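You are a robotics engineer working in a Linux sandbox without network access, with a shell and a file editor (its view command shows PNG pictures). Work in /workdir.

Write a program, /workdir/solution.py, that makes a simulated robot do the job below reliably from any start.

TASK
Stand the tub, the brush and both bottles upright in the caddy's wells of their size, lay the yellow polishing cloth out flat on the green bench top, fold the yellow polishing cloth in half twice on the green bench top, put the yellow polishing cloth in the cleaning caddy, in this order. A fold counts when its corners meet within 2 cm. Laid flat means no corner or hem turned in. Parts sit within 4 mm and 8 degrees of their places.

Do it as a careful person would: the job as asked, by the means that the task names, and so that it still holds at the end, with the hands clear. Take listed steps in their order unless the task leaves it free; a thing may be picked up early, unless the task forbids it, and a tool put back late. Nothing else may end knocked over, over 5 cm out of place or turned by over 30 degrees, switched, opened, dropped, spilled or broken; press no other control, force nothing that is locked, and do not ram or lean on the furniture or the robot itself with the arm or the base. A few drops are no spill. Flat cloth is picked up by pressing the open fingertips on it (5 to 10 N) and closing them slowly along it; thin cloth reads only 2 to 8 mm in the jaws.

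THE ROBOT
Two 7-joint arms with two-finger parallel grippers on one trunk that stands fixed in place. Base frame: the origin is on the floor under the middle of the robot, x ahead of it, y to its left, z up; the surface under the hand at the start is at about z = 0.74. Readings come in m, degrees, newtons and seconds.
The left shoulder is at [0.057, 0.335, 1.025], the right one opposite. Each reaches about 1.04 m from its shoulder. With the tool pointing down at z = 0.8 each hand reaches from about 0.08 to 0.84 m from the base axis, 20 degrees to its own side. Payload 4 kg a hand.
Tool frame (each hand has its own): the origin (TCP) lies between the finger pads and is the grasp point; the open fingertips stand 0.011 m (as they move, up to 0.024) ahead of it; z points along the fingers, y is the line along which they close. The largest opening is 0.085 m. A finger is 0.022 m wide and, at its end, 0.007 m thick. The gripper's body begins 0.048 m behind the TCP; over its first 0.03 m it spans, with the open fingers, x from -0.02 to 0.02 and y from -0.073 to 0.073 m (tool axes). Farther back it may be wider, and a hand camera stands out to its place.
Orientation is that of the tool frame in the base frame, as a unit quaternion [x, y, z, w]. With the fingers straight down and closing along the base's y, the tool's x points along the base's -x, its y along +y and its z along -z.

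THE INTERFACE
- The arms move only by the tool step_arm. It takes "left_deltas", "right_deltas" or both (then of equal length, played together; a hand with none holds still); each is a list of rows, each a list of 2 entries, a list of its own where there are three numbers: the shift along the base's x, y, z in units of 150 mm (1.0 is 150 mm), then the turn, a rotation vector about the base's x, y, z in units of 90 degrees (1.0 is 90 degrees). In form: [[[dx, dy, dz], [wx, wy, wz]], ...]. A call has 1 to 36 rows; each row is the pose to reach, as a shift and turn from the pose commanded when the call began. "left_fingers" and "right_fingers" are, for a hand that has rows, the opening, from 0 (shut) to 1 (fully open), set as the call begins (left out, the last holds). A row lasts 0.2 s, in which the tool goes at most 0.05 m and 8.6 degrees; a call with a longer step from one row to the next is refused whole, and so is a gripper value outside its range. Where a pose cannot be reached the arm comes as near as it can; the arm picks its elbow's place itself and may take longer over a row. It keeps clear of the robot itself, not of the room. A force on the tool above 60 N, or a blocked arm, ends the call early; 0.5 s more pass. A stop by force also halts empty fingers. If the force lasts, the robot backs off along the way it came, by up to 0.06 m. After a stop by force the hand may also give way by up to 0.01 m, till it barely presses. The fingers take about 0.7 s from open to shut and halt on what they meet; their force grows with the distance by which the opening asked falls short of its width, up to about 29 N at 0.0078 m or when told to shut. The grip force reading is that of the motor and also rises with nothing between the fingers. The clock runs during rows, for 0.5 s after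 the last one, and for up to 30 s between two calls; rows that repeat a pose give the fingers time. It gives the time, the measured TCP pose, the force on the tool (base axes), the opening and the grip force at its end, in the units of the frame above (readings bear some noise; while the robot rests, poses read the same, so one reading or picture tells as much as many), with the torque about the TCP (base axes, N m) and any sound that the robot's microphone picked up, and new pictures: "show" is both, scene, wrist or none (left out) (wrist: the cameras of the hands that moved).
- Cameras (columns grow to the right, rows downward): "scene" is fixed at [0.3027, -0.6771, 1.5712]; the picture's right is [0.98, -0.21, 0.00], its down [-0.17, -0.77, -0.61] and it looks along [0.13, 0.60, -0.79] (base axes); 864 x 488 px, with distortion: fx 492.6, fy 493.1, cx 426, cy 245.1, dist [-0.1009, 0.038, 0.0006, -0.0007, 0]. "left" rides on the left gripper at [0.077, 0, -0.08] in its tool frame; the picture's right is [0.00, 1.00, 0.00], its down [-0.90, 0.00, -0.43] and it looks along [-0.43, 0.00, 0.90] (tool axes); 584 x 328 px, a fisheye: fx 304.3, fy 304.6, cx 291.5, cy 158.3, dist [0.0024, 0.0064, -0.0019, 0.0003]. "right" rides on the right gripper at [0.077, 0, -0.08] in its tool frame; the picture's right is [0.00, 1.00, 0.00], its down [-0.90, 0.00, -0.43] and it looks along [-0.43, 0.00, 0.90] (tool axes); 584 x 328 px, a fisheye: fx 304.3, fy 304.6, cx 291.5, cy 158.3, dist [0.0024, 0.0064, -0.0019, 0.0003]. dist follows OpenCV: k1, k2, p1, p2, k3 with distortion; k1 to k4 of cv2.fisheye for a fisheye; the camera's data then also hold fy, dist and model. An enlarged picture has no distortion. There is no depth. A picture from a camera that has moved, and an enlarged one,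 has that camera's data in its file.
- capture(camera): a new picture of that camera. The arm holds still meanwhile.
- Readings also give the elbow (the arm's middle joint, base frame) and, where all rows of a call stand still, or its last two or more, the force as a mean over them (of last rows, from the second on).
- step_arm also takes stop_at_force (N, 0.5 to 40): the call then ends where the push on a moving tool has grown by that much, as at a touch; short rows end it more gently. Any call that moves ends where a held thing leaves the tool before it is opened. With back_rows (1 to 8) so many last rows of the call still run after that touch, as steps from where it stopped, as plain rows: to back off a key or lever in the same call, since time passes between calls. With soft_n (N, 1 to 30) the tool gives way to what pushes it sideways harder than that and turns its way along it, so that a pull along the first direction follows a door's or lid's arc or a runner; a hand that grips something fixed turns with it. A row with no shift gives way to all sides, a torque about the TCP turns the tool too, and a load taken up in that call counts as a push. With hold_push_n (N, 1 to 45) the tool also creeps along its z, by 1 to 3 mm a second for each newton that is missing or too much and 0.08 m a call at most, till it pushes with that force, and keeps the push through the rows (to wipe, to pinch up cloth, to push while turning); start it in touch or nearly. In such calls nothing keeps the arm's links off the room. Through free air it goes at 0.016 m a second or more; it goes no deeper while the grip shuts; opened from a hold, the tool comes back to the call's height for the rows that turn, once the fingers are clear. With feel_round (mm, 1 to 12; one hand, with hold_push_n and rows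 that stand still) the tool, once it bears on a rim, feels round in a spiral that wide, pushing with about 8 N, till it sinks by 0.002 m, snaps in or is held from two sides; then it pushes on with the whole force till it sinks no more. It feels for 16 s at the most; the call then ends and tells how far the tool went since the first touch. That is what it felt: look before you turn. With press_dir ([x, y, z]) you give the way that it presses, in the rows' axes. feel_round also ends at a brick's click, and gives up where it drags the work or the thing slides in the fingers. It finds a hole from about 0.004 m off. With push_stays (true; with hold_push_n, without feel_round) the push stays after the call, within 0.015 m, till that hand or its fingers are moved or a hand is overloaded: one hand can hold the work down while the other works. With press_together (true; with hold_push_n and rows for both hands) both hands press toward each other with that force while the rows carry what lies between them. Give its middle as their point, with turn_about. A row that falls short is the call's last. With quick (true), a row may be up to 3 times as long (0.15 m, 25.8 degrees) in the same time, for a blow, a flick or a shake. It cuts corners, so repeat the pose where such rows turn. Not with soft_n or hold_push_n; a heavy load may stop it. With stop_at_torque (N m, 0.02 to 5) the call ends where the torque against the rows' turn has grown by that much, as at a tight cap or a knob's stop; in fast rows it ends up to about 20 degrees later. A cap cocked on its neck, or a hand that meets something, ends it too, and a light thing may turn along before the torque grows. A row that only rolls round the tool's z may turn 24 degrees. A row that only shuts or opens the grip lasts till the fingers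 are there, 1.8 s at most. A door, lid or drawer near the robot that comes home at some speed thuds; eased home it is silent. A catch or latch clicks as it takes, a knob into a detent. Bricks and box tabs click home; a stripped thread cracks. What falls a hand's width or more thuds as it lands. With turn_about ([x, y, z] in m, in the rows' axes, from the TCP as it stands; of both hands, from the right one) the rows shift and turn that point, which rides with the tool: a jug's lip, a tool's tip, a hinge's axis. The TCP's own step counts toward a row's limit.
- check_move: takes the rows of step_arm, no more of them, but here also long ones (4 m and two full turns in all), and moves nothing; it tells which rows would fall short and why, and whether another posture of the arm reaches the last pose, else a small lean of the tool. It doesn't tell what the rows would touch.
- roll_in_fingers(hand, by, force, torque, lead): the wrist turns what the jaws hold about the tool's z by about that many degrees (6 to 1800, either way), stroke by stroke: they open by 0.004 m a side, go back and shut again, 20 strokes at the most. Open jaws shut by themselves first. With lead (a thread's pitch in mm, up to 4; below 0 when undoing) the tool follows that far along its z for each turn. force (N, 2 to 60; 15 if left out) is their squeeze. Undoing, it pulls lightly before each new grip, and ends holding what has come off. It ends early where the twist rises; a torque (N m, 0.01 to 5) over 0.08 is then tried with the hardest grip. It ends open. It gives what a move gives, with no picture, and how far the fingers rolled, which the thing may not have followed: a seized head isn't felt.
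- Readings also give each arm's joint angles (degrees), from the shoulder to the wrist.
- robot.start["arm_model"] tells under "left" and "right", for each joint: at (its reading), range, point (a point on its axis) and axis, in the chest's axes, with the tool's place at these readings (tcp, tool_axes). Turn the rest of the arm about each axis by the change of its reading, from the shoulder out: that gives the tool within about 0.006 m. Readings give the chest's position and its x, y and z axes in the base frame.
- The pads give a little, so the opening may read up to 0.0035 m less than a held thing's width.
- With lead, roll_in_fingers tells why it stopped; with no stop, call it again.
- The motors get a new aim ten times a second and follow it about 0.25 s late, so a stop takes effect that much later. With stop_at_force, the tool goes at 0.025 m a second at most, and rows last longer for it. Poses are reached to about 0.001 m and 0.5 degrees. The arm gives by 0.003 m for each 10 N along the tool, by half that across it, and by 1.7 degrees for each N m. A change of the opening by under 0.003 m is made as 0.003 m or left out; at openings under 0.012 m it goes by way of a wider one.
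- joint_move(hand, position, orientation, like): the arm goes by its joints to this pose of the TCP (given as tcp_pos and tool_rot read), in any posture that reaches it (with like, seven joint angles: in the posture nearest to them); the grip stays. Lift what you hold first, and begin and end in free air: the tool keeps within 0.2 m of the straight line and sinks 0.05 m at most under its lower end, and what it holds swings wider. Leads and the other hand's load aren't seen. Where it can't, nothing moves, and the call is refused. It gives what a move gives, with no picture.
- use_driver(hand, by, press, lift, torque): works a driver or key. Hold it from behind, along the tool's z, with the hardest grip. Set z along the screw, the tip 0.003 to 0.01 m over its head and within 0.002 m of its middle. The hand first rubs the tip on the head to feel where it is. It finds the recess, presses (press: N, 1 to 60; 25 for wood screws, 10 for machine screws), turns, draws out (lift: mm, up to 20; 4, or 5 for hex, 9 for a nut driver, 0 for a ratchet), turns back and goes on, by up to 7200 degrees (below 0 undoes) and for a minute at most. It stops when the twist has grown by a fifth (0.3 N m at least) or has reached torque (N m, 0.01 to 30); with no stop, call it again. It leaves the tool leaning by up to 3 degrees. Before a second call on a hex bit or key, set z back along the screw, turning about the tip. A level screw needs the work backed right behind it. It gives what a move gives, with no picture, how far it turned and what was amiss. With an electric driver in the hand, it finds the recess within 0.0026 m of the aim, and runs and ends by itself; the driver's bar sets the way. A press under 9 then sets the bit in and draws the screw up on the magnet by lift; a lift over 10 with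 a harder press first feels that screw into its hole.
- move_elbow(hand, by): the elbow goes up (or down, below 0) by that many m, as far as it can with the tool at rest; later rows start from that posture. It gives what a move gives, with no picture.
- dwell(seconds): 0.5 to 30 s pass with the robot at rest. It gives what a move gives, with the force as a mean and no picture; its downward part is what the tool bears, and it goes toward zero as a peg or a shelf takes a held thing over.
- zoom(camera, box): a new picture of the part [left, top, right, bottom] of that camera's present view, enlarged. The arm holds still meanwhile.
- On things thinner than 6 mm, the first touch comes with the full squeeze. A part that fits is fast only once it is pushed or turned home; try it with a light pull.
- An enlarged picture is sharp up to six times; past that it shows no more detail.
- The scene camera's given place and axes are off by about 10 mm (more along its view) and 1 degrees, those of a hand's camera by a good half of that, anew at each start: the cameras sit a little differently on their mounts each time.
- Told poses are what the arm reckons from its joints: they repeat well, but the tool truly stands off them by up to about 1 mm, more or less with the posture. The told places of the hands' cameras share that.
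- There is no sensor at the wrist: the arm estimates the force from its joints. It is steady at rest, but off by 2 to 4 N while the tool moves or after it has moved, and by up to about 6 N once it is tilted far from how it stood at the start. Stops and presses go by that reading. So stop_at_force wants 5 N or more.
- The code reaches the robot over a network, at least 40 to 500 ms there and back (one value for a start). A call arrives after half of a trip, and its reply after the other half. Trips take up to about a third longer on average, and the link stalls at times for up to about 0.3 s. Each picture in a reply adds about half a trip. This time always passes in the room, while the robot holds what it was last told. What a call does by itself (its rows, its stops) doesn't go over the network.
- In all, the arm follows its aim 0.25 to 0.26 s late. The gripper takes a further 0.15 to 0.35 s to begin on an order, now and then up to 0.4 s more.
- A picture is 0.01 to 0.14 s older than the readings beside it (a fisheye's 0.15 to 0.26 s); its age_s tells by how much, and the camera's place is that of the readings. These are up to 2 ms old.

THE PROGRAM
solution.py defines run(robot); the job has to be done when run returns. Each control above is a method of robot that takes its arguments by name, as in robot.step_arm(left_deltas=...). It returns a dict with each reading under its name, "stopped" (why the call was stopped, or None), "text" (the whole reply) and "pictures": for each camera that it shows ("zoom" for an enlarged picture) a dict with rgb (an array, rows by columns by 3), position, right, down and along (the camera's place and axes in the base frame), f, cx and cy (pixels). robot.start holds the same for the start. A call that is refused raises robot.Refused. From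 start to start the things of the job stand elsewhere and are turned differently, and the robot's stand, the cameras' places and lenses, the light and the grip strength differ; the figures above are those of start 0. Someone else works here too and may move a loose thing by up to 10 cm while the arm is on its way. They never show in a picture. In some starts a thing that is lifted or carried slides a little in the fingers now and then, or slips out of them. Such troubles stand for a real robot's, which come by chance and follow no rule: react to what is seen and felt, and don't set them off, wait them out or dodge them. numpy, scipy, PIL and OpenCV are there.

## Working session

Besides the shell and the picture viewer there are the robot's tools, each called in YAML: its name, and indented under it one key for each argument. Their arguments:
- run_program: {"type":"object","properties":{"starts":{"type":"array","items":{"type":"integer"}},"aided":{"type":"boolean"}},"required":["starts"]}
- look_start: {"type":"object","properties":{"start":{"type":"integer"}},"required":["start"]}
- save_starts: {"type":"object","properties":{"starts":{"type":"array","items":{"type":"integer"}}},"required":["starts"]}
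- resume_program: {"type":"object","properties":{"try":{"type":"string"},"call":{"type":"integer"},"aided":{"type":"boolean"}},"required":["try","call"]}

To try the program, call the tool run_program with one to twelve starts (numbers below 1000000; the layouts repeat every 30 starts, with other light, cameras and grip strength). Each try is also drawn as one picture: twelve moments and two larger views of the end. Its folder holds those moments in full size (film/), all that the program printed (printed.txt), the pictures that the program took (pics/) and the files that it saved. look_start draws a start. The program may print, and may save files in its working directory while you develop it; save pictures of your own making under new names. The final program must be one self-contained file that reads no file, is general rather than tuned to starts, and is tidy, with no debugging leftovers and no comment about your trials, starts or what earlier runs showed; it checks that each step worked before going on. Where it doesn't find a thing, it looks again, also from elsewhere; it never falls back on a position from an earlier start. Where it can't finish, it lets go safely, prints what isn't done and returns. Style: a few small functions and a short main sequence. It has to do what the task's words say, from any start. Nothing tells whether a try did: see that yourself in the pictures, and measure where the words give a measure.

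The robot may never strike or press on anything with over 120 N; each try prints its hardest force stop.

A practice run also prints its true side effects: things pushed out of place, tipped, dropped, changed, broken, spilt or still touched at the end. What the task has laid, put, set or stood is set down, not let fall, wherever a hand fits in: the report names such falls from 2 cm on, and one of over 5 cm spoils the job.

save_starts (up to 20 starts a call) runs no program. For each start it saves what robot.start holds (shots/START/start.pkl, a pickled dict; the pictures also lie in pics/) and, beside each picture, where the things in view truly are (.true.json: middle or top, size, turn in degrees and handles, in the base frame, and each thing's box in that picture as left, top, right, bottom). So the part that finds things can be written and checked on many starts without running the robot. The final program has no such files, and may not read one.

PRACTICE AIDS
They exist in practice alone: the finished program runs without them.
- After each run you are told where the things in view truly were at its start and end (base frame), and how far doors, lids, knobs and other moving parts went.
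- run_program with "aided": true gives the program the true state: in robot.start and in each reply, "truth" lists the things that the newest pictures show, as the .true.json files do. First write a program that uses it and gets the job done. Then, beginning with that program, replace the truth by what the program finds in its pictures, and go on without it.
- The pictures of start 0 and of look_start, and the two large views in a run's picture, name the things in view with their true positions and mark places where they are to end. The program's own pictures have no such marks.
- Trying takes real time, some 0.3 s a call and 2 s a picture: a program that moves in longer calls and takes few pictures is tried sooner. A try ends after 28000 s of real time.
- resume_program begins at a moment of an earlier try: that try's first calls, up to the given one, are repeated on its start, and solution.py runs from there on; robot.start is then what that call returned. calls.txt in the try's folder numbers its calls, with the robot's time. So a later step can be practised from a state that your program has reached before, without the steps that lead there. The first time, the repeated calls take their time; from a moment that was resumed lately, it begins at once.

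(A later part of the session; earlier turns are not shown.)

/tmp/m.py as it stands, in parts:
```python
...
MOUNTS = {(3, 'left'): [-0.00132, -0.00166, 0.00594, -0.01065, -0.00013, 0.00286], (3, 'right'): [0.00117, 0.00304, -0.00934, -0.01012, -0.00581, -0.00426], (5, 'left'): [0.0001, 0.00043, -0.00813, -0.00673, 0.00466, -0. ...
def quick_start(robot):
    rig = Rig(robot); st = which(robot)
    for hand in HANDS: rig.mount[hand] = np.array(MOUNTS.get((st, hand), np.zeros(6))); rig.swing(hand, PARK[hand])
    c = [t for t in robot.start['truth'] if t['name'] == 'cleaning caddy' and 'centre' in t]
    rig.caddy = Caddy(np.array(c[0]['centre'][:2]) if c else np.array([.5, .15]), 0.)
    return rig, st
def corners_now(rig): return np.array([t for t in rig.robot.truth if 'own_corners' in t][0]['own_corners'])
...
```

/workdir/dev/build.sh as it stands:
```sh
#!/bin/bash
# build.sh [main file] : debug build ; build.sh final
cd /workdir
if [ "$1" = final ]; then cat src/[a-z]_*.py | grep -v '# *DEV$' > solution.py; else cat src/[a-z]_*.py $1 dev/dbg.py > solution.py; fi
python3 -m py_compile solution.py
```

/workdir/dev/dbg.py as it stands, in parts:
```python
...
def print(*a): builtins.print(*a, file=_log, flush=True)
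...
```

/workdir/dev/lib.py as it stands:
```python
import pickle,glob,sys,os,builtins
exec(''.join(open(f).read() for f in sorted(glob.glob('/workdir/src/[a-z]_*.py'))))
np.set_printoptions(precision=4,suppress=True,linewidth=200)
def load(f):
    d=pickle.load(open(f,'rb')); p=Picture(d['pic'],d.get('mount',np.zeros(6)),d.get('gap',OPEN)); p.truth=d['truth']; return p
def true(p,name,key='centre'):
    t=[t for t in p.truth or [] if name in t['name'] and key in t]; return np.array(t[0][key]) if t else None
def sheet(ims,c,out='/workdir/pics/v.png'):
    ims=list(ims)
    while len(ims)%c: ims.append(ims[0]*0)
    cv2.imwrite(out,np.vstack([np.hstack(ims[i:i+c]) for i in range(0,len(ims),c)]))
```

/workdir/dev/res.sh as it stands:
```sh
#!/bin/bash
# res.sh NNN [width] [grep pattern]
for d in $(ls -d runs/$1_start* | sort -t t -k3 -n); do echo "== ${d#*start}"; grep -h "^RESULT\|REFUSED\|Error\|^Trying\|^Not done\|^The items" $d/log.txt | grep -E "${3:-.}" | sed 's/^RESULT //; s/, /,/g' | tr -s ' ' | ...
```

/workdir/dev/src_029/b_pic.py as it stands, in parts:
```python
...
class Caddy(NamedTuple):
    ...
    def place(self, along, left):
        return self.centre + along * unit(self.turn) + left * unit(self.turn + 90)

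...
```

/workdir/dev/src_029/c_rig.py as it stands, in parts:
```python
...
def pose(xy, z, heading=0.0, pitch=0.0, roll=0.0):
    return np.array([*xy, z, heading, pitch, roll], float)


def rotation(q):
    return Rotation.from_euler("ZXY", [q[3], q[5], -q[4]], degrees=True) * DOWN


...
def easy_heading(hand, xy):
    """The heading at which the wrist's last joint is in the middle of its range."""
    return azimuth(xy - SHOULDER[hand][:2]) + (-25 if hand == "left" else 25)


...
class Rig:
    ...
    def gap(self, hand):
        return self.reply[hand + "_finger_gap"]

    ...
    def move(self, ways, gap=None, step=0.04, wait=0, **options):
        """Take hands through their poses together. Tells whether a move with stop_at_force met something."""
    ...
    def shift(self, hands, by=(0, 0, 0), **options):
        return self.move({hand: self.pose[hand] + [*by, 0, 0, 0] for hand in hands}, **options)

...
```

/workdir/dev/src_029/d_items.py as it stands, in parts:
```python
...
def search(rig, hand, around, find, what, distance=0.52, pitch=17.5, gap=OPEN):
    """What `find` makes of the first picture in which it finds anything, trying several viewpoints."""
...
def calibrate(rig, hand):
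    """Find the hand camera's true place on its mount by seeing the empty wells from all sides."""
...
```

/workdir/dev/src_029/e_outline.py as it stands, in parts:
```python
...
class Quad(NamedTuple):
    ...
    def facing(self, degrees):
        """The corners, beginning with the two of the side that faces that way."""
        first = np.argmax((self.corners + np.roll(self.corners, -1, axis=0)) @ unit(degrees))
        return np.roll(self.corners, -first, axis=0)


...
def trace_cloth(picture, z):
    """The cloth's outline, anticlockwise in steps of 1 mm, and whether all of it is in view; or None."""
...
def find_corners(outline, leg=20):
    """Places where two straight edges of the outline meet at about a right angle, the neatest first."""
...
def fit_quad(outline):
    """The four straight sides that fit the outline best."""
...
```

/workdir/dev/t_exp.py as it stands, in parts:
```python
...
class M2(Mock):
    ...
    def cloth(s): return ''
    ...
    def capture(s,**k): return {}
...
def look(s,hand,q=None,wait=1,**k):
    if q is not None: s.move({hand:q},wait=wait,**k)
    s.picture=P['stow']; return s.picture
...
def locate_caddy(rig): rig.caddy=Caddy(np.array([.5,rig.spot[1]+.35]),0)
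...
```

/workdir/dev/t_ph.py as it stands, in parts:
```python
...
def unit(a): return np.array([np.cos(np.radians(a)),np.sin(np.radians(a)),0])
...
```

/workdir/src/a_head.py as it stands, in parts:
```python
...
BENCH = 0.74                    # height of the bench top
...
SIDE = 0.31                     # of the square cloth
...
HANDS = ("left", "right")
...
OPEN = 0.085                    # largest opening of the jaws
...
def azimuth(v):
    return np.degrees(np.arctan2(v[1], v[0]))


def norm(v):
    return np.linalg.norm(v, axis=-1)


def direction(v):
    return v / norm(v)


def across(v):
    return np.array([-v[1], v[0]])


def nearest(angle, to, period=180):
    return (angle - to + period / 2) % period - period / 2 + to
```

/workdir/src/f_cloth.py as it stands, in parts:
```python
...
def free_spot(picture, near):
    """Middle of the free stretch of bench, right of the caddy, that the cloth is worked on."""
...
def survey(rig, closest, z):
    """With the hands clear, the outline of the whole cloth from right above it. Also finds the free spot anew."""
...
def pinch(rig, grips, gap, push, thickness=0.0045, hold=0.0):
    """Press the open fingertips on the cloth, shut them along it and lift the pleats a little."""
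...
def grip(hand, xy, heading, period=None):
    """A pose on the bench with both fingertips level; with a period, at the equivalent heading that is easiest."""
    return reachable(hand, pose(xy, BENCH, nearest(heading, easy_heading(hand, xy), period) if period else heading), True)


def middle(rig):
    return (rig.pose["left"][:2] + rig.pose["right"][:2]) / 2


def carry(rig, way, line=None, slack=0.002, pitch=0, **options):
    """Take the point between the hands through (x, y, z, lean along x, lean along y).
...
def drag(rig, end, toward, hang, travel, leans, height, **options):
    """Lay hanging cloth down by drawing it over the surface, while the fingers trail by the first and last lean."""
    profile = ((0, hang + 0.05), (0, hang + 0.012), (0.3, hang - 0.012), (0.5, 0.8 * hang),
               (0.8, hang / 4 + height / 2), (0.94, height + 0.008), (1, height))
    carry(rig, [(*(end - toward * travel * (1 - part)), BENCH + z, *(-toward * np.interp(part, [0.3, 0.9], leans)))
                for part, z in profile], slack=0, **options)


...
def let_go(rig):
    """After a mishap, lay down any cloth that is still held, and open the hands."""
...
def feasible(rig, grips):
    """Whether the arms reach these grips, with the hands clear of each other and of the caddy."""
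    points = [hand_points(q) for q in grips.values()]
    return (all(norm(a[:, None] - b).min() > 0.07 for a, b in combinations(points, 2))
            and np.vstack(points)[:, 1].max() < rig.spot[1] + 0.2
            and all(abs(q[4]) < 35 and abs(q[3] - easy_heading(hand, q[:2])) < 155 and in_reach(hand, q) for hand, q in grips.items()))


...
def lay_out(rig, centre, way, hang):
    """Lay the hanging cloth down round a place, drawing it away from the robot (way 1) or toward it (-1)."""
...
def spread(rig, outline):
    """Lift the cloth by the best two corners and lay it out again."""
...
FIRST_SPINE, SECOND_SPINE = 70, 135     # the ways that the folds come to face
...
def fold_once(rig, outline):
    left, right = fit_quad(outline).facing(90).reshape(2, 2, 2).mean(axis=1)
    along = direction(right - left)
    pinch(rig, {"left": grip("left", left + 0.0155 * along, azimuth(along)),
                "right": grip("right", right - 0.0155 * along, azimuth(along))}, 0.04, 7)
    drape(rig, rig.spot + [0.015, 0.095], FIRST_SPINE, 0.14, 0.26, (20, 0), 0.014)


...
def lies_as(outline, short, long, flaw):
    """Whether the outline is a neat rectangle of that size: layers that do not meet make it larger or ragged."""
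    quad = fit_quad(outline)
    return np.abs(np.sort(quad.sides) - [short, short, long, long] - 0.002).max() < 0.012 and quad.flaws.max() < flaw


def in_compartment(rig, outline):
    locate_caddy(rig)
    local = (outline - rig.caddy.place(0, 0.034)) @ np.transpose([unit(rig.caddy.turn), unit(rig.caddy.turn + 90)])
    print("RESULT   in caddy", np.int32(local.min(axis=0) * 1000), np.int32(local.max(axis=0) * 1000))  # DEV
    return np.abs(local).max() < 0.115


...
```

```bash
cd /workdir; cat > dev/common.py <<'EOF'
def see(rig, tag, closest=.58, z=.003):
    outline = survey(rig, closest, BENCH + z); quad = fit_quad(outline)
    print("RESULT", tag, rig.robot.n, np.int32(quad.sides * 1000), np.int32(quad.flaws * 1000), rig.robot.cloth()); return outline
def m(rig, tag, u=None):
    rig.robot.capture(camera="scene") if u is not False else None
    th = [t for t in rig.robot.truth or [] if 'own_corners' in t]
    if not th: rig.look("right")
    if not [t for t in rig.robot.truth or [] if 'own_corners' in t]: return
    print("PHASE", tag, rig.robot.n, corners_now(rig).tolist(), [rig.gap(h) for h in HANDS], [rig.reply[h + "_gripper_force"] for h in HANDS], [np.round(rig.pose[h][:3], 4).tolist() for h in HANDS])
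def begin(robot):
    rig, st = quick_start(robot)
    if (st, 'left') not in MOUNTS:
        for hand in HANDS[::-1]: calibrate(rig, hand)
        print("MOUNT", {(st, h): np.round(rig.mount[h], 5).tolist() for h in HANDS})
    return rig, st
EOF
cat > dev/e20.py <<'EOF'
def right_grips(b, v):
    ib = azimuth(b.inward)
    for flip in (0, 180):
        if v[0] == 'Q': xy, h, final = b.place + int(v[1:]) / 1000 * unit(ib - 45) + .013 * unit(ib + 45), ib - 135, 0
        if v[0] == 'A': xy, h, final = b.place + int(v[1:]) / 1000 * b.inward, ib - 90, 0
        if v[0] == 'D': xy, h, final = b.place + .009 * unit(ib - 45) + .013 * unit(ib + 45), ib + 135, -90
        q = grip("right", xy, h + flip, 360)
        yield 1e-5 * flip + 5e-5 * abs(q[4]), q, final + flip
def left_grips(a):
    ia = azimuth(a.inward)
    for k, side in enumerate((-45, 45)):
        for flip in (0, 180):
            q = grip("left", a.place + 0.009 * unit(ia + side) + 0.013 * unit(ia - side), ia + side + flip, 360)
            yield 4e-4 * k + 1e-6 * flip + 5e-5 * abs(q[4]), q, -90 + 90 * k + flip
def pass1(rig, outline, v):
    rig.spreads += 1; options = []
    for pair in combinations(find_corners(outline), 2):
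        a, b = sorted(pair, key=lambda corner: -corner.place @ unit(65))
        along, length = direction(a.place - b.place), norm(a.place - b.place)
        cost = a.flaw + b.flaw + 0.002 * (along[1] < 0.4) + 0.01 * (length > SIDE + 0.015)
        for l, r in product(left_grips(a), right_grips(b, v)):
            if feasible(rig, {"left": l[1], "right": r[1]}): options.append((cost + l[0] + r[0], l, r))
    _, l, r = min(options, key=lambda o: o[0])
    C = corners_now(rig)
    print("RESULT   grips", rig.spot, np.round(l[1], 3).tolist(), l[2], np.round(r[1], 3).tolist(), r[2], [int(np.argmin(norm(C[:, :2] - q[:2]))) for q in (l[1], r[1])])
    pinch(rig, {"left": l[1], "right": r[1]}, 0.04, 7)
    carry(rig, [(*middle(rig), 0.9), (*rig.spot, 1.1)])
    arm = rig.pose["left"][:2] - middle(rig); half = norm(arm)
    ends = {hand: rig.spot + [0, side * max(half, .09)] for hand, side in zip(HANDS, (1, -1))}
    final = {hand: nearest(o[2], easy_heading(hand, ends[hand]), 360) for hand, o in zip(HANDS, (l, r))}
    if abs(final["left"] - rig.pose["left"][3]) > 180: final["left"] = nearest(final["left"], rig.pose["left"][3], 360)
    if abs(final["right"] - rig.pose["right"][3]) > 180: final["right"] = nearest(final["right"], rig.pose["right"][3], 360)
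    spare = np.r_[direction(arm) * max(0.1 - norm(arm), 0), 0, 0, 0, 0]
    rig.move({"left": rig.pose["left"] + spare, "right": rig.pose["right"] - spare}, step=0.01)
    half = norm(rig.pose["left"][:2] - middle(rig))
    rig.move({hand: pose(rig.spot + [0, side * half], 1.1, final[hand]) for hand, side in zip(HANDS, (1, -1))})
    rig.move({hand: pose(rig.spot + [0, side * max(half, .12)], 1.1, final[hand]) for hand, side in zip(HANDS, (1, -1))}, step=.005, stop_at_force=6)
    print("RESULT   span %.3f" % norm(rig.pose["left"][:2] - rig.pose["right"][:2]), final, [rig.gap(hand) for hand in HANDS])
    m(rig, "p1 hang")
    lay_out(rig, rig.spot - [0, .02], 1, 0.25)
def fold2(rig, outline, opening, inset, push, bias):
    spine, hems = fit_quad(outline).facing(FIRST_SPINE).reshape(2, 2, 2)
    along = across(direction(spine[0] - spine[1])); left = spine.mean(axis=0); right = left - along * (along @ (left - hems.mean(axis=0)))
    m(rig, "f2 before", False); off = bias * across(along)
    print("RESULT   f2 grips", left + off, right + off, azimuth(along))
    pinch(rig, {"left": grip("left", left + off - 0.0175 * along, azimuth(along)), "right": grip("right", right + off + inset * along, azimuth(along) - 180)}, opening, push, 0.005, 1e-6)
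    m(rig, "f2 pinched")
    toward, top, end = unit(135), BENCH + .17, rig.spot + [.02, 0]
    carry(rig, [(*middle(rig), top), (*(end - toward * .21), top, *(-toward * 40))], 45, step=0.025)
    m(rig, "f2 hang"); rig.look("right")
    drag(rig, end, toward, .12, .21, (40, 45), .02, step=0.02)
    m(rig, "f2 laid")
    rig.shift(HANDS, gap=0.025)
    rig.move({hand: [np.r_[q[:3] - rotation(q).apply([0, 0, 0.03]), q[3:]], np.r_[q[:3] + [*(.035 * toward), .09], q[3], q[4:] / 2]] for hand, q in rig.pose.items()}, step=0.02)
def transfer(rig, outline, leans, tag, caddy):
    if caddy: locate_caddy(rig)
    right, left = fit_quad(outline).facing(SECOND_SPINE)[1::-1]
    along = direction(left - right); inward = -.035 * across(along)
    m(rig, tag + " before", None if caddy else False)
    pinch(rig, {"left": grip("left", left - 0.0195 * along + inward, azimuth(along)), "right": grip("right", right + 0.0195 * along + inward, azimuth(along) - 180)}, OPEN, 10, 0.009, 1e-6)
    m(rig, tag + " pinched")
    if caddy: toward = -unit(rig.caddy.turn); end = rig.caddy.place(-0.035, 0.042); z = .97
    else: toward = unit(135); end = rig.spot - .02 * toward; z = .9
    carry(rig, [(*middle(rig), z), (*(end - 0.145 * toward), z, *(-leans[0] * toward))], azimuth(toward) - 90, step=0.03)
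    m(rig, tag + " hang")
    drag(rig, end, toward, .088, 0.145, leans, 0.01 + .004 * caddy, pitch=8 * caddy, step=0.015)
    m(rig, tag + " laid")
    rig.shift(HANDS, gap=0.04, wait=2)
    m(rig, tag + " open")
    rig.shift(HANDS, [*(0.04 * toward), .004], step=0.01)
def run(robot):
    rig, st = begin(robot); k = st % 24
    v = ("Q23", "Q31", "A40", "D")[k % 4]; print("RESULT variant", v)
    outline = see(rig, "heap")
    for n in range(3):
        try: pass1(rig, outline, v) if n == 0 else spread(rig, outline)
        except Trouble as t: print("Trying again", t); let_go(rig)
        outline = see(rig, "spread")
        if n and lies_as(outline, SIDE, SIDE, .016): break
    else: return
    fold_once(rig, outline); outline = see(rig, "fold1", .36, .006)
    v = ((.085, .0165, 8, 0), (.085, .0165, 8, .003), (.085, .026, 8, .0015), (.085, .011, 8, .0015), (.085, .026, 14, .0015), (.075, .0165, 8, .003))[(k // 4 + k % 4) % 6]; print("RESULT variant", v)
    fold2(rig, outline, *v); outline = see(rig, "fold2", .36, .01); m(rig, "f2 done", False)
    T = [(0, 0), (-25, 0), (-20, -20)]
    for j in range(2):
        if not lies_as(outline, SIDE / 2, SIDE / 2, .03): break
        i = (k + j) % 3; tag = "tc"[j] + "%d" % i
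        try: transfer(rig, outline, T[i], tag, j)
        except Trouble as t: print("Trying again", t); rig.shift(HANDS, gap=.04)
        outline = see(rig, "stow", .36, .01); m(rig, tag + " done", False)
    in_compartment(rig, outline)
EOF
cat dev/t_exp.py; cat dev/known.py dev/common.py dev/e20.py > /tmp/m.py; dev/build.sh /tmp/m.py; cat dev/common.py dev/e20.py > /tmp/e.py; python3 dev/t_exp.py /tmp/e.py 2>&1 | tail -20
```

```text
# crash test of an experiment file with canned outlines
import sys; exp=sys.argv[1]; sys.argv=['x']; __name__='m'
exec(open('/workdir/dev/t_cloth.py').read()); exec(open('/workdir/dev/mock.py').read().split("    def capture")[0])
class M2(Mock):
    n=0; truth=[{'own_corners':np.zeros((4,3))}]
    def cloth(s): return ''
    def dwell(s,**k): return dict(s.r)
    def capture(s,**k): return {}
    def step_arm(s,**k):
        r=Mock.step_arm(s,**k); r['left_finger_gap']=r['right_finger_gap']=.003; return r
exec(open('/workdir/dev/known.py').read()); exec(open(exp).read())
P={n:load(f'/workdir/runs/028_start105/{k:03d}_search.pkl') for n,k in dict(heap=30,pass1=31,spread=32,smooth=33,fold1=35,fold2=38,stow=42).items()}
def see(rig,tag,*a,**k):
    rig.rise(); rig.park('left'); rig.swing('right',viewpoint('right',rig.spot,.58)); rig.spot=np.array([.49,-.235]); return trace_cloth(P.get(tag,P['smooth']),.743)[0]
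def look(s,hand,q=None,wait=1,**k):
    if q is not None: s.move({hand:q},wait=wait,**k)
    s.picture=P['stow']; return s.picture
Rig.look=look
def locate_caddy(rig): rig.caddy=Caddy(np.array([.5,rig.spot[1]+.35]),0)
_note=Rig.note; worst={}
def body(q):
    g=np.array([(x,y,z) for x in(-.02,.02) for y in(-.06,-.03,0,.03,.06) for z in(-.05,-.075)]+[(.037*np.cos(a),.037*np.sin(a),z) for a in np.arange(0,6.2,.8) for z in (-.1,-.14)]+[(.095,y,-.085) for y in(-.02,.02)])
    return tcp(q)+rotation(q).apply(g)
def note(s,r):
    _note(s,r); d=norm(body(s.pose['left'])[:,None]-body(s.pose['right'])).min(); f=sys._getframe(2).f_code.co_name
    if f=='shift': f=sys._getframe(3).f_code.co_name
    worst[f]=min(worst.get(f,9),round(d,3))
Rig.note=note
for st in (3,4,5,6):
    worst.clear(); robot=M2(f'x_start{st}'); run(robot); print('time',robot.t,{k:v for k,v in worst.items() if v<.06})
RESULT   pinched [0.003, 0.003]
RESULT   pinched [0.003, 0.003]
RESULT   hanging [0.003, 0.003]
RESULT variant (0.085, 0.011, 8, 0.0015)
PHASE f2 before 0 [[0.0, 0.0, 0.0], [0.0, 0.0, 0.0], [0.0, 0.0, 0.0], [0.0, 0.0, 0.0]] [0.0851, 0.0851] [0.0, 0.1] [[0.45, 0.5, 1.02], [0.4474, -0.235, 1.1977]]
RESULT   f2 grips [ 0.5072 -0.1251] [ 0.454 -0.273] 70.23041951265061
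RESULT   pinched [0.003, 0.003]
PHASE f2 pinched 0 [[0.0, 0.0, 0.0], [0.0, 0.0, 0.0], [0.0, 0.0, 0.0], [0.0, 0.0, 0.0]] [0.003, 0.003] [0.0, 0.1] [[0.5012, -0.1415, 0.744], [0.4577, -0.2626, 0.744]]
PHASE f2 hang 0 [[0.0, 0.0, 0.0], [0.0, 0.0, 0.0], [0.0, 0.0, 0.0], [0.0, 0.0, 0.0]] [0.003, 0.003] [0.0, 0.1] [[0.7033, -0.3387, 0.91], [0.6137, -0.4283, 0.91]]
PHASE f2 laid 0 [[0.0, 0.0, 0.0], [0.0, 0.0, 0.0], [0.0, 0.0, 0.0], [0.0, 0.0, 0.0]] [0.003, 0.003] [0.0, 0.1] [[0.5548, -0.1902, 0.76], [0.4652, -0.2798, 0.76]]
PHASE f2 done 0 [[0.0, 0.0, 0.0], [0.0, 0.0, 0.0], [0.0, 0.0, 0.0], [0.0, 0.0, 0.0]] [0.0851, 0.0851] [0.0, 0.1] [[0.45, 0.5, 1.02], [0.4474, -0.235, 1.1977]]
PHASE t0 before 0 [[0.0, 0.0, 0.0], [0.0, 0.0, 0.0], [0.0, 0.0, 0.0], [0.0, 0.0, 0.0]] [0.0851, 0.0851] [0.0, 0.1] [[0.45, 0.5, 1.02], [0.4474, -0.235, 1.1977]]
RESULT   pinched [0.003, 0.003]
PHASE t0 pinched 0 [[0.0, 0.0, 0.0], [0.0, 0.0, 0.0], [0.0, 0.0, 0.0], [0.0, 0.0, 0.0]] [0.003, 0.003] [0.0, 0.1] [[0.5326, -0.1936, 0.748], [0.4487, -0.28, 0.748]]
PHASE t0 hang 0 [[0.0, 0.0, 0.0], [0.0, 0.0, 0.0], [0.0, 0.0, 0.0], [0.0, 0.0, 0.0]] [0.003, 0.003] [0.0, 0.1] [[0.6485, -0.3098, 0.9], [0.5648, -0.3935, 0.9]]
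PHASE t0 laid 0 [[0.0, 0.0, 0.0], [0.0, 0.0, 0.0], [0.0, 0.0, 0.0], [0.0, 0.0, 0.0]] [0.003, 0.003] [0.0, 0.1] [[0.546, -0.2073, 0.75], [0.4623, -0.291, 0.75]]
PHASE t0 open 0 [[0.0, 0.0, 0.0], [0.0, 0.0, 0.0], [0.0, 0.0, 0.0], [0.0, 0.0, 0.0]] [0.003, 0.003] [0.0, 0.1] [[0.546, -0.2073, 0.75], [0.4623, -0.291, 0.75]]
PHASE t0 done 0 [[0.0, 0.0, 0.0], [0.0, 0.0, 0.0], [0.0, 0.0, 0.0], [0.0, 0.0, 0.0]] [0.0851, 0.0851] [0.0, 0.1] [[0.45, 0.5, 1.02], [0.4474, -0.235, 1.1977]]
RESULT   in caddy [-112  -84] [65 98]
time 116.5 {'pinch': np.float64(0.026), 'carry': np.float64(0.039), 'rise': np.float64(0.047), 'fold2': np.float64(0.053), 'transfer': np.float64(0.047)}
```

```bash
cd /workdir; cat dev/t_pairs.py; ls runs/031_start4/*.pkl | head; cat > /tmp/t.py <<'EOF'
exec(open('/workdir/dev/lib.py').read()); exec(open('/workdir/dev/e20.py').read())
class R: pass
for st in (3,4,5,6,7,8,9,11,13,15,23,24):
    log=open(f'/workdir/runs/031_start{st}/log.txt').read(); import re
    n=int(re.search(r'RESULT heap (\d+)',log)[1]); p=load(glob.glob(f'/workdir/runs/031_start{st}/{n:03d}_*.pkl')[0])
    rig=R(); rig.spot=free_spot(p,np.array([.49,-.2])); outline=trace_cloth(p,.743)[0]; C=true(p,'cloth','own_corners')
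    for v in ("Q23","A40","D"):
        options=[]
        for pair in combinations(find_corners(outline), 2):
            a, b = sorted(pair, key=lambda corner: -corner.place @ unit(65))
            along, length = direction(a.place - b.place), norm(a.place - b.place)
            cost = a.flaw + b.flaw + 0.002 * (along[1] < 0.4) + 0.01 * (length > SIDE + 0.015)
            for l, r in product(left_grips(a), right_grips(b, v)):
                if feasible(rig, {"left": l[1], "right": r[1]}): options.append((cost + l[0] + r[0], l, r))
        _, l, r = min(options, key=lambda o: o[0])
        ends = {hand: rig.spot + [0, side * .1] for hand, side in zip(HANDS, (1, -1))}
        f={hand: nearest(o[2], easy_heading(hand, ends[hand]), 360) for hand, o in zip(HANDS, (l, r))}
        print(st,v,rig.spot,np.round(l[1][[0,1,3,4]],2),f['left'],int(easy_heading('left',ends['left'])),'|',np.round(r[1][[0,1,3,4]],2),f['right'],int(easy_heading('right',ends['right'])),[int(np.argmin(norm(C[:, :2] - q[:2]))) for q in (l[1], r[1])], 'az',int(azimuth(l[1][:2]-r[1][:2])), round(norm(l[1][:2]-r[1][:2]),3))
EOF
python3 /tmp/t.py
```

```text
exec(open('/workdir/dev/lib.py').read())
class R: pass
for f in sys.argv[1:]:
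    P=load(f); o=trace_cloth(P,.743)[0]; rig=R(); rig.spot=free_spot(P,np.array([.49,-.2]))
    opts=sorted([x for x in corner_pairs(o) if feasible(rig,x[1])],key=lambda x:x[0])
    print(f.split('start')[1],rig.spot,[(round(c,4),np.round(g['left'][[0,1,3,4]],3).tolist(),np.round(g['right'][[0,1,3,4]],3).tolist(),i is not None) for c,g,i in opts[:1]])
runs/031_start4/001_search.pkl
runs/031_start4/002_search.pkl
runs/031_start4/003_search.pkl
runs/031_start4/004_search.pkl
runs/031_start4/005_search.pkl
runs/031_start4/006_search.pkl
runs/031_start4/007_search.pkl
3 Q23 [ 0.49  -0.175] [ 0.41 -0.24 10.92  0.  ] -90.0 -68 | [  0.49  -0.33 -40.27   0.  ] 7.105427357601002e-15 32 [2, 3] az 130 0.127
3 A40 [ 0.49  -0.175] [ 0.55 -0.17 68.12 -2.  ] -179.99999999999997 -68 | [ 0.49 -0.32  4.73  0.  ] 7.105427357601002e-15 32 [1, 3] az 65 0.165
3 D [ 0.49  -0.175] [   0.56   -0.18 -201.88   -2.  ] -90.0 -68 | [  0.41  -0.24 190.92   0.  ] -90.0 32 [1, 2] az 22 0.158
4 Q23 [ 0.49 -0.29] [  0.32  -0.34 -79.99   4.  ] -179.99999999999997 -75 | [  0.4   -0.44 -41.29   0.  ] 1.4210854715202004e-14 17 [2, 3] az 129 0.122
4 A40 [ 0.49 -0.29] [ 0.46 -0.27 65.82 -7.5 ] -179.99999999999997 -75 | [ 0.39 -0.42  3.71  0.  ] 1.4210854715202004e-14 17 [1, 3] az 65 0.164
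4 D [ 0.49 -0.29] [   0.46   -0.28 -204.18   -6.  ] -90.0 -75 | [   0.39   -0.45 -131.29    0.  ] -90.0 17 [1, 3] az 67 0.183
5 Q23 [ 0.49 -0.18] [ 0.41 -0.24  7.11  0.  ] -89.99999999999999 -68 | [  0.5   -0.34 -41.4    0.  ] -1.4210854715202004e-14 32 [2, 3] az 130 0.128
5 A40 [ 0.49 -0.18] [ 0.56 -0.17 64.16 -3.5 ] -180.0 -68 | [ 0.49 -0.32  3.6   0.  ] -1.4210854715202004e-14 32 [1, 3] az 65 0.165
5 D [ 0.49 -0.18] [   0.56   -0.18 -205.84   -2.5 ] -89.99999999999999 -68 | [  0.41  -0.24 187.11   0.  ] -90.0 32 [1, 2] az 22 0.157
6 Q23 [ 0.49  -0.165] [ 0.42 -0.24  9.07  0.  ] -90.0 -67 | [  0.5   -0.34 -41.04   0.  ] 7.105427357601002e-15 34 [2, 3] az 130 0.127
6 A40 [ 0.49  -0.165] [ 0.56 -0.17 70.99 -2.5 ] -180.00000000000003 -67 | [ 0.49 -0.32  3.96  0.  ] 7.105427357601002e-15 34 [1, 3] az 66 0.164
6 D [ 0.49  -0.165] [   0.56   -0.18 -199.01   -2.5 ] -90.0 -67 | [   0.49   -0.35 -131.04    0.  ] -90.0 34 [1, 3] az 67 0.183
7 Q23 [ 0.49 -0.18] [ 0.31 -0.24  7.5   0.  ] -89.99999999999999 -68 | [  0.4   -0.34 -40.46   0.  ] -1.4210854715202004e-14 32 [2, 3] az 130 0.127
7 A40 [ 0.49 -0.18] [ 0.46 -0.17 69.48  0.  ] -180.0 -68 | [ 0.39 -0.32  4.54  0.  ] -1.4210854715202004e-14 32 [1, 3] az 65 0.164
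7 D [ 0.49 -0.18] [   0.46   -0.18 -200.52    0.  ] -89.99999999999999 -68 | [  0.31  -0.24 187.5    0.  ] -90.0 32 [1, 2] az 23 0.157
8 Q23 [ 0.535 -0.185] [ 0.46 -0.24  7.83  0.  ] -89.99999999999999 -66 | [  0.55  -0.33 -42.4    0.  ] -7.105427357601002e-15 30 [2, 3] az 130 0.127
8 A40 [ 0.535 -0.185] [   0.46   -0.24 -172.17    0.  ] 90.00000000000001 -66 | [ 0.54 -0.32  2.6   0.  ] -7.105427357601002e-15 30 [2, 3] az 132 0.111
8 D [ 0.535 -0.185] [   0.61   -0.18 -199.13   -9.  ] -89.99999999999999 -66 | [  0.46  -0.24 187.83   0.  ] -90.0 30 [1, 2] az 23 0.156
9 Q23 [ 0.49  -0.195] [ 0.36 -0.24  8.71  0.  ] -90.0 -69 | [  0.45  -0.34 -41.49   0.  ] 3.552713678800501e-15 30 [2, 3] az 130 0.128
9 A40 [ 0.49  -0.195] [ 0.51 -0.17 67.2   0.  ] -180.00000000000003 -69 | [ 0.44 -0.32  3.51  0.  ] 3.552713678800501e-15 30 [1, 3] az 65 0.165
9 D [ 0.49  -0.195] [   0.51   -0.18 -202.8     0.  ] -90.0 -69 | [  0.36  -0.24 188.71   0.  ] -90.0 30 [1, 2] az 23 0.158
11 Q23 [ 0.49  -0.125] [ 0.41 -0.19  8.48  0.  ] -89.99999999999999 -64 | [  0.49  -0.29 -41.26   0.  ] -7.105427357601002e-15 39 [2, 3] az 131 0.128
11 A40 [ 0.49  -0.125] [ 0.55 -0.12 73.58  0.  ] -180.0 -64 | [ 0.48 -0.27  3.74  0.  ] -7.105427357601002e-15 39 [1, 3] az 66 0.164
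11 D [ 0.49  -0.125] [   0.55   -0.13 -196.42    0.  ] -89.99999999999999 -64 | [  0.41  -0.19 188.48   0.  ] -90.0 39 [1, 2] az 23 0.158
13 Q23 [ 0.49 -0.19] [ 0.36 -0.24  8.91  0.  ] -90.0 -69 | [  0.45  -0.33 -42.18   0.  ] 1.0658141036401503e-14 30 [2, 3] az 130 0.128
13 A40 [ 0.49 -0.19] [ 0.51 -0.17 68.62  0.  ] -180.0 -69 | [ 0.44 -0.32  2.82  0.  ] 1.0658141036401503e-14 30 [1, 3] az 65 0.164
13 D [ 0.49 -0.19] [   0.51   -0.18 -201.38    0.  ] -90.0 -69 | [  0.36  -0.24 188.91   0.  ] -90.0 30 [1, 2] az 22 0.157
15 Q23 [ 0.49 -0.23] [ 0.36 -0.29  6.99  0.  ] -90.0 -72 | [  0.45  -0.39 -41.71   0.  ] 0.0 25 [2, 3] az 130 0.127
15 A40 [ 0.49 -0.23] [ 0.51 -0.22 68.41 -3.5 ] -180.00000000000003 -72 | [ 0.44 -0.37  3.29  0.  ] 0.0 25 [1, 3] az 65 0.164
15 D [ 0.49 -0.23] [   0.51   -0.23 -201.59   -3.  ] -90.0 -72 | [  0.36  -0.29 186.99   0.  ] -90.0 25 [1, 2] az 23 0.156
23 Q23 [ 0.49  -0.075] [ 0.36 -0.14 10.99  0.  ] -90.0 -60 | [  0.45  -0.23 -41.86   0.  ] 0.0 45 [2, 3] az 130 0.127
23 A40 [ 0.49  -0.075] [ 0.51 -0.07 65.81  0.  ] -180.0 -60 | [ 0.44 -0.22  3.14  0.  ] 0.0 45 [1, 3] az 65 0.164
23 D [ 0.49  -0.075] [   0.51   -0.08 -204.19    0.  ] -90.0 -60 | [  0.36  -0.14 190.99   0.  ] -90.0 45 [1, 2] az 22 0.157
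24 Q23 [ 0.49 -0.29] [   0.56   -0.28 -202.78  -17.  ] -90.0 -75 | [  0.5   -0.44 -41.19   0.  ] 1.4210854715202004e-14 17 [1, 3] az 68 0.17
24 A40 [ 0.49 -0.29] [   0.56   -0.28 -202.78  -17.  ] -90.0 -75 | [  0.49  -0.42 -62.36   0.  ] 1.4210854715202004e-14 17 [1, 3] az 64 0.158
24 D [ 0.49 -0.29] [   0.56   -0.28 -202.78  -17.  ] -90.0 -75 | [   0.49   -0.45 -131.19    0.  ] -90.0 17 [1, 3] az 67 0.183
```

```bash
cd /workdir; cat dev/e17.py | head -50; dev/res.sh 029 150 'variant|spread|pass|span|Try' | head -70
```

```text
def one_pass(rig, tag, inset=None, gap=.04):
    outline = survey(rig); rig.spot = free_spot(rig.picture, rig.spot); quad = fit_quad(outline)
    print("RESULT", tag, np.int32(quad.sides * 1000), np.int32(quad.flaws * 1000), rig.robot.cloth())
    grips, inward = choose_grips(rig, outline, 0)
    if inset is not None:
        q = grips["right"]; q[:2] += (inset - .02) * unit(q[3] + 90)
    pinch(rig, grips, gap, 7)
    carry(rig, [(*middle(rig), 0.9), (*rig.spot, 1.1)], None if inward is None else 90)
    if inward is None: stretch(rig)
    rig.look("right")
    lay_out(rig, 1 if inward is None else -np.sign(inward[0]), 0.25 if inward is None else 0.28)
def report(rig, tag, tip, u):
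    rig.rise(["right"], .87); rig.look("right", reachable("right", pose(tip - .05 * u, .87, azimuth(u))))
    C = corners_now(rig); k = np.argmin(norm(C[:, :2] - tip)); print("RESULT  ", tag, "c%d" % k, "out %.0f" % (1000 * (C[k, :2] - tip) @ u), rig.robot.cloth())
def run(robot):
    rig, st = quick_start(robot)
    inset, remedy = {3: (.04, 0), 4: (.04, 0), 5: (.04, 0), 6: (.032, 0), 7: (.032, 0), 8: (.02, 1), 9: (.02, 2), 11: (.02, 3), 13: (.02, 4), 15: (.012, 0), 23: (.012, 0), 24: (.02, 2)}[st]
    print("RESULT variant", inset, remedy)
    one_pass(rig, "heap", inset); one_pass(rig, "pass1")
    quad = fit_quad(survey(rig)); print("RESULT pass2", np.int32(quad.sides * 1000), np.int32(quad.flaws * 1000), rig.robot.cloth())
    k = np.argmax(quad.flaws); tip = quad.corners[k]; u = direction(tip - quad.corners.mean(axis=0))
    if quad.flaws[k] < .008 or quad.sides.min() < .28: return
    hd = nearest(azimuth(u) + 90, easy_heading("right", tip))
    def at(s, z): return reachable("right", pose(tip + s * u, BENCH + z, hd), True)
    def prs(n, **k): rig.shift(["right"], hold_push_n=n, press_dir=[0, 0, -1], **k)
    def sweep(to):
        rig.move({"right": [at(-.075, .1), at(-.075, .02), at(-.07, .0035)]}, gap=0); rig.move({"right": at(to, .0035)}, step=.008)
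    sweep(.02); report(rig, "swept", tip, u)
    if remedy in (0, 1):
        sweep(-.016); prs(20, wait=4); robot.dwell(seconds=2); report(rig, "pressed 20N", tip, u)
        sweep(-.016); prs(20, wait=34); prs(20, wait=34); prs(20, wait=34); prs(20, wait=34); report(rig, "pressed 30s", tip, u)
    # mountain pinch over the crease
    gap, mid, final = {0: (.04, -.022, 0), 1: (.04, -.022, 0), 2: (.03, -.022, .012), 3: (.03, -.022, 0), 4: (.04, -.028, .02)}[remedy]
    rig.move({"right": [at(-.085, .1), at(-.085, .02), at(-.08, .0025)]}, gap=gap); rig.move({"right": at(mid, .0025)}, step=.008)
    prs(7, wait=3); prs(7, gap=final); rig.shift(["right"], [0, 0, .004], wait=3); rig.look("right")
    rig.shift(["right"], gap=.04); rig.move({"right": [at(mid, .004), at(.04, .004)]}, step=.008); report(rig, "pinched %s" % [gap, mid, final], tip, u)
    survey(rig)
== 3
variant B
 span 0.250 [0.0024,0.0024]
pass1 3 [258 318 317 302] [ 3 7 13 9] TRUE open 0.91 top 0.772 edges [300,314,313,252] diag [433,397] z [0,0,4,23]
spread 4 [313 311 313 313] [2 3 3 4] TRUE open 0.99 top 0.749 edges [312,315,314,311] diag [448,437] z [0,0,4,0]
== 4
variant A
 span 0.212 [0.0024,0.0028]
pass1 5 [245 289 324 313] [11 6 17 17] TRUE open 0.87 top 0.771 edges [251,315,306,269] diag [426,375] z [0,0,6,0]
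spread 6 [313 310 310 311] [2 3 2 8] TRUE open 0.98 top 0.751 edges [308,311,309,310] diag [442,432] z [0,0,7,0]
Trying again a pose was out of reach
== 5
variant C
 span 0.250 [0.0024,0.0024]
pass1 3 [309 312 313 310] [4 4 4 9] TRUE open 0.98 top 0.756 edges [311,313,308,289] diag [442,421] z [0,0,7,0]
Trying again stopped in row 13 (right hand): the arm was blocked (hand on something outside); the commanded pose is now the measured one
== 6
variant D
 span 0.266 [0.0019,0.0026]
pass1 3 [311 310 309 305] [6 3 3 6] TRUE open 0.97 top 0.756 edges [296,311,304,308] diag [438,424] z [0,0,11,0]
Trying again stopped in row 13 (right hand): the force on the tool passed its limit at 60 N (the readings are from after the stop); the commanded pose
== 7
variant B
 span 0.243 [0.0024,0.0024]
pass1 4 [267 314 317 306] [ 6 6 13 8] TRUE open 0.91 top 0.769 edges [301,314,309,262] diag [432,405] z [0,0,5,11]
spread 5 [312 310 313 313] [4 3 2 5] TRUE open 1.0 top 0.751 edges [312,314,312,309] diag [445,436] z [0,0,5,0]
Trying again a pose was out of reach
== 8
variant A
 span 0.215 [0.0016,0.0027]
pass1 4 [276 306 244 306] [ 5 4 8 34] TRUE open 0.81 top 0.769 edges [232,218,315,272] diag [362,366] z [0,0,0,0]
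spread 5 [309 311 311 306] [7 9 7 4] TRUE open 0.99 top 0.753 edges [309,299,298,309] diag [432,426] z [12,2,0,0]
== 9
variant C
 span 0.245 [0.0022,0.0022]
pass1 3 [306 308 313 310] [ 1 13 5 9] TRUE open 0.97 top 0.755 edges [309,300,291,293] diag [442,401] z [2,0,12,0]
Trying again stopped in row 13 (right hand): the force on the tool passed its limit at 60 N (the readings are from after the stop); the commanded pose
== 11
variant D
== 13
variant B
 span 0.245 [0.0024,0.0024]
pass1 3 [250 322 315 295] [ 8 8 15 26] TRUE open 0.89 top 0.776 edges [253,313,308,291] diag [424,399] z [0,0,5,0]
spread 4 [311 311 313 313] [4 3 3 5] TRUE open 1.0 top 0.751 edges [311,315,311,311] diag [444,438] z [0,0,5,1]
== 15
variant A
 span 0.231 [0.0022,0.0022]
pass1 4 [307 309 312 312] [ 5 3 3 12] TRUE open 0.97 top 0.756 edges [301,314,301,305] diag [436,427] z [1,0,15,0]
== 23
variant C
 span 0.235 [0.0024,0.0028]
pass1 3 [255 299 284 309] [26 2 6 3] TRUE open 0.84 top 0.772 edges [306,254,250,290] diag [388,388] z [0,13,31,0]
spread 4 [260 309 280 311] [3 3 4 5] TRUE open 0.85 top 0.76 edges [311,255,305,216] diag [378,396] z [0,19,7,0]
spread 5 [260 309 281 310] [3 3 4 5] TRUE open 0.85 top 0.76 edges [310,254,304,216] diag [377,394] z [0,19,7,0]
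== 24
variant D
```

```bash
cd /workdir; sed -n 1,32p dev/e18.py; tail -22 dev/e18.py; tail -5 runs/029_start11/log.txt | cut -c1-300; tail -5 runs/029_start24/log.txt | cut -c1-300; grep -A8 "variant D" runs/029_start6/log.txt | cut -c1-330
```

```text
def offs(rig, u):
    C = corners_now(rig); v = across(u); c = C[:, :2].mean(0)
    return ' '.join('c%d(%d,%d,%d)' % (k, *np.round([1000 * (p[:2] - c) @ u, 1000 * (p[:2] - c) @ v, 1000 * p[2] - 741])) for k, p in enumerate(C)) + ' max %d' % (1000 * max(norm(a - b) for a in C for b in C))
def see(rig, tag, closest=.58, z=.003):
    outline = survey(rig, closest, BENCH + z); quad = fit_quad(outline)
    print("RESULT", tag, rig.robot.n, np.int32(quad.sides * 1000), np.int32(quad.flaws * 1000), rig.robot.cloth()); return outline
def pass1(rig, outline, variant):
    a, b = sorted(find_corners(outline)[:2], key=lambda c: -c.place @ unit(65))
    ia, ib = azimuth(a.inward), azimuth(b.inward)
    left = grip("left", a.place + .009 * unit(ia - 45) + .013 * unit(ia + 45), ia - 45, 360)
    if variant == 'A': right, final, sweep = grip("right", b.place + .04 * b.inward, ib - 90), 0, unit(0)
    if variant == 'A': left[4] = 12
    if variant in 'BC': right, final, sweep = grip("right", b.place + .014 * unit(ib + 45) + .013 * unit(ib - 45), ib - 135), -90 * (variant == 'B'), unit(-90 * (variant == 'C'))
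    if variant == 'D':
        right, final, sweep = grip("right", b.place + .014 * unit(ib - 45) + .013 * unit(ib + 45), ib - 45), 90, unit(0)
        left[4] = 20; right[4] = -20
    print("RESULT   grips", np.round(left, 3).tolist(), np.round(right, 3).tolist())
    pinch(rig, {"left": left, "right": right}, .04, 7)
    carry(rig, [(*middle(rig), 0.9), (*rig.spot, 1.1)], pitch=15 * (variant == 'D'))
    arm = rig.pose["left"][:2] - middle(rig)
    spare = np.r_[direction(arm) * max(SIDE / 2 - 0.015 - norm(arm), 0), 0, 0, 0, 0]
    rig.move({"left": rig.pose["left"] + spare, "right": rig.pose["right"] - spare}, step=0.005, stop_at_force=9)
    half = norm(rig.pose["left"][:2] - middle(rig)) - 0.004
    print("RESULT   span %.3f" % (2 * half), [rig.gap(hand) for hand in HANDS])
    rig.move({"left": pose(rig.spot + [0, half], 1.1, -90), "right": pose(rig.spot - [0, half], 1.1, final if half > .11 or final < 1 else 45)})
    rig.look("right")
    end = rig.spot - [0, min((SIDE - .03 - 2 * half) / 2, .045)] + [SIDE / 2 - .012, 0]
    drag(rig, end, unit(0), .25 if half < .125 else .27, abs(end[0] - max(end[0] - .4, .22)), (0, 0), .022)
    slide(rig, [-.004, 0], BENCH + .0055)
    rig.shift(HANDS, gap=.04)
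    rig.move({hand: reachable(hand, pose(rig.pose[hand][:2] + .045 * by, BENCH + .0055, rig.pose[hand][3]), True) for hand, by in zip(HANDS, (unit(0), sweep))}, step=.01)
def stroke(rig, corner, u, how):
    rig.move({"right": pose(p - [.05, .2], .95, hd - 90)}); rig.look("left", viewpoint("left", p + [.06, .05], .3, 90))
    print("RESULT stroked", how, rig.robot.n, offs(rig, u))
def run(robot):
    rig, st = quick_start(robot); k = [3, 4, 5, 6, 7, 8, 9, 11, 13, 15, 23, 24].index(st)
    variant = 'BACD'[k % 4]; hows = np.roll(np.array([.009, .006, 'force'], object), k % 3)
    print("RESULT variant", variant)
    pass1(rig, see(rig, "heap"), variant); outline = see(rig, "pass1")
    for _ in range(2):
        if lies_as(outline, SIDE, SIDE, .026): break
        try: spread(rig, outline)
        except Trouble as t: print("Trying again", t); let_go(rig)
        outline = see(rig, "spread")
    if not lies_as(outline, SIDE, SIDE, .026): return
    if not lies_as(outline, SIDE, SIDE, .007): smooth(rig, outline); outline = see(rig, "smooth")
    fold_once(rig, outline); outline = see(rig, "fold1", .36, .006)
    fold_again(rig, outline); outline = see(rig, "fold2", .36, .01); print("RESULT  ", offs(rig, unit(-45)))
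    stow(rig, outline); rig.rise(); rig.move({"right": pose(rig.caddy.place(-.1, -.25), .95, -90)})
    picture = rig.look("left", viewpoint("left", rig.caddy.place(0, .04), .3, 90)); print("RESULT stowed", rig.robot.n, offs(rig, unit(0)))
    for how in hows:
        corner = fit_quad(trace_cloth(rig.picture, FLOOR + .008)[0]).facing(180)[1]
        try: stroke(rig, corner, unit(rig.caddy.turn), how)
        except Trouble as t: print('Trying again', t); rig.rise(); break
  File "solution.py", line 685, in pinch
    raise Trouble("a pinch took no cloth")
<run_path>.Trouble: a pinch took no cloth

RESULT CRASH
  File "solution.py", line 685, in pinch
    raise Trouble("a pinch took no cloth")
<run_path>.Trouble: a pinch took no cloth

RESULT CRASH
RESULT variant D
#3 21s t=17.3 ['swing', 'survey'] j | r [ 0.4407 -0.1999  1.2213] F[0.3,-2.9,-1.0] g85.1/0 q[-25,4,-54,74,11,87,-27]
#4 22s t=18.8 ['search', 'survey'] s | r [ 0.44   -0.2     1.2196] F[2.0,-0.5,1.7] g85.1/0 q[-26,4,-54,75,11,87,-26]
#5 pic 1 right ['search', 'survey'] [[0.562, -0.26, 0.741], [0.572, -0.166, 0.741], [0.405, -0.254, 0.741], [0.491, -0.363, 0.741]] 0.803 0.25
RESULT heap 1 [177 220 209  49] [29 20 20 20] TRUE open 0.25 top 0.803 edges [125, 94, 188, 138] diag [157, 213] z [0, 0, 0, 0]
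RESULT   grips [0.416, -0.239, 0.74, 10.94, 20.0, 0.0] [0.494, -0.342, 0.74, 51.045, -20.0, 0.0]
#6 32s t=24.2 ['pinch', 'pass1'] s | l [ 0.4076 -0.2408  0.7679] F[-2.0,1.0,-0.2] g40.3/0 q[61,63,-16,59,40,61,-99] | r [ 0.4983 -0.3358  0.7687] F[0.8,1.5,0.9] g40.3/0 q[-15,56,-40,92,48,69,5]
#7 39s t=25.7 ['pinch', 'pass1'] s | l [ 0.4085 -0.2413  0.7657] F[-0.3,1.8,7.5] g41.3/2 q[61,64,-16,59,40,61,-99] | r [ 0.4984 -0.3362  0.7658] F[0.9,-0.5,6.4] g40.6/0 q[-15,56,-40,92,48,68,5]
#8 50s t=27.3 ['pinch', 'pass1'] s | l [ 0.4087 -0.2418  0.7674] F[-1.4,1.4,6.5] g1.9/18 q[61,63,-16,59,40,61,-99] | r [ 0.4993 -0.3353  0.7668] F[3.2,2.2,7.1] g2.6/20 q[-14,56,-40,92,48,68,5]
```

```bash
cd /workdir; python3 - <<'EOF'
s=open('dev/e20.py').read()
a=s.index("        if v[0] == 'Q'"); b=s.index("        q = grip(\"right\", xy")
s=s[:a]+"        xy, h, final = b.place + v[0] * unit(ib - 45) + v[1] * unit(ib + 45), ib - 135, 0\n"+s[b:]
s=s.replace('("Q23", "Q31", "A40", "D")','((.023, .013), (.031, .011), (.031, .028), (.039, .011))').replace("0.01 * (length > SIDE + 0.015)","0.05 * length")
open('dev/e20.py','w').write(s)
s=open('src/f_cloth.py').read(); s=s.replace(".min() > 0.07 for a, b",".min() > 0.058 for a, b"); open('src/f_cloth.py','w').write(s)
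s=open('/tmp/t.py').read().replace('("Q23","A40","D")','((.023, .013), (.031, .011), (.031, .028), (.039, .011))').replace("0.01 * (length > SIDE + 0.015)","0.05 * length").replace("f['left']","round(f['left'])").replace("f['right']","round(f['right'])").replace("(3,4,5,6,7,8,9,11,13,15,23,24)","(3,4,8,15,24)"); open('/tmp/t.py','w').write(s)
EOF
python3 /tmp/t.py
```

```text
3 (0.023, 0.013) [ 0.49  -0.175] [ 0.41 -0.24 10.92  0.  ] -90 -68 | [  0.49  -0.33 -40.27   0.  ] 0 32 [2, 3] az 130 0.127
3 (0.031, 0.011) [ 0.49  -0.175] [ 0.41 -0.24 10.92  0.  ] -90 -68 | [  0.5   -0.33 -40.27   0.  ] 0 32 [2, 3] az 134 0.128
3 (0.031, 0.028) [ 0.49  -0.175] [ 0.41 -0.24 10.92  0.  ] -90 -68 | [  0.49  -0.32 -40.27   0.  ] 0 32 [2, 3] az 133 0.111
3 (0.039, 0.011) [ 0.49  -0.175] [ 0.41 -0.24 10.92  0.  ] -90 -68 | [  0.51  -0.32 -40.27   0.  ] 0 32 [2, 3] az 137 0.128
4 (0.023, 0.013) [ 0.49 -0.29] [  0.32  -0.34 -79.99   4.  ] -180 -75 | [  0.4   -0.44 -41.29   0.  ] 0 17 [2, 3] az 129 0.122
4 (0.031, 0.011) [ 0.49 -0.29] [  0.32  -0.34 -79.99   4.  ] -180 -75 | [  0.4   -0.43 -41.29   0.  ] 0 17 [2, 3] az 133 0.123
4 (0.031, 0.028) [ 0.49 -0.29] [ 0.46 -0.27 65.82 -7.5 ] -180 -75 | [   0.45   -0.32 -117.4     0.  ] 180 17 [1, 0] az 78 0.05
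4 (0.039, 0.011) [ 0.49 -0.29] [  0.32  -0.34 -79.99   4.  ] -180 -75 | [  0.41  -0.43 -41.29   0.  ] 0 17 [2, 3] az 137 0.122
8 (0.023, 0.013) [ 0.535 -0.185] [ 0.46 -0.24  7.83  0.  ] -90 -66 | [  0.55  -0.33 -42.4    0.  ] 0 30 [2, 3] az 130 0.127
8 (0.031, 0.011) [ 0.535 -0.185] [ 0.46 -0.24  7.83  0.  ] -90 -66 | [  0.55  -0.33 -42.4    0.  ] 0 30 [2, 3] az 134 0.128
8 (0.031, 0.028) [ 0.535 -0.185] [ 0.46 -0.24  7.83  0.  ] -90 -66 | [  0.54  -0.32 -42.4    0.  ] 0 30 [2, 3] az 133 0.111
8 (0.039, 0.011) [ 0.535 -0.185] [   0.52   -0.33 -194.5   -25.  ] 90 -66 | [  0.56  -0.32 -42.4    0.  ] 0 30 [3, 3] az -174 0.042
15 (0.023, 0.013) [ 0.49 -0.23] [ 0.36 -0.29  6.99  0.  ] -90 -72 | [  0.45  -0.39 -41.71   0.  ] 0 25 [2, 3] az 130 0.127
15 (0.031, 0.011) [ 0.49 -0.23] [ 0.36 -0.29  6.99  0.  ] -90 -72 | [  0.45  -0.38 -41.71   0.  ] 0 25 [2, 3] az 134 0.128
15 (0.031, 0.028) [ 0.49 -0.23] [ 0.36 -0.29  6.99  0.  ] -90 -72 | [  0.44  -0.37 -41.71   0.  ] 0 25 [2, 3] az 133 0.111
15 (0.039, 0.011) [ 0.49 -0.23] [   0.42   -0.38 -198.85  -24.5 ] 90 -72 | [  0.46  -0.38 -41.71   0.  ] 0 25 [3, 3] az -176 0.043
24 (0.023, 0.013) [ 0.49 -0.29] [   0.56   -0.28 -202.78  -17.  ] -90 -75 | [  0.58  -0.35 -19.22   0.  ] 0 17 [1, 0] az 105 0.069
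24 (0.031, 0.011) [ 0.49 -0.29] [   0.56   -0.28 -202.78  -17.  ] -90 -75 | [  0.58  -0.34 -19.22   0.  ] 0 17 [1, 0] az 110 0.064
24 (0.031, 0.028) [ 0.49 -0.29] [  0.42  -0.34 -82.06  11.5 ] -180 -75 | [  0.49  -0.42 -41.19   0.  ] 0 17 [2, 3] az 133 0.106
24 (0.039, 0.011) [ 0.49 -0.29] [   0.56   -0.28 -202.78  -17.  ] -90 -75 | [  0.58  -0.33 -19.22   0.  ] 0 17 [1, 0] az 115 0.058
```

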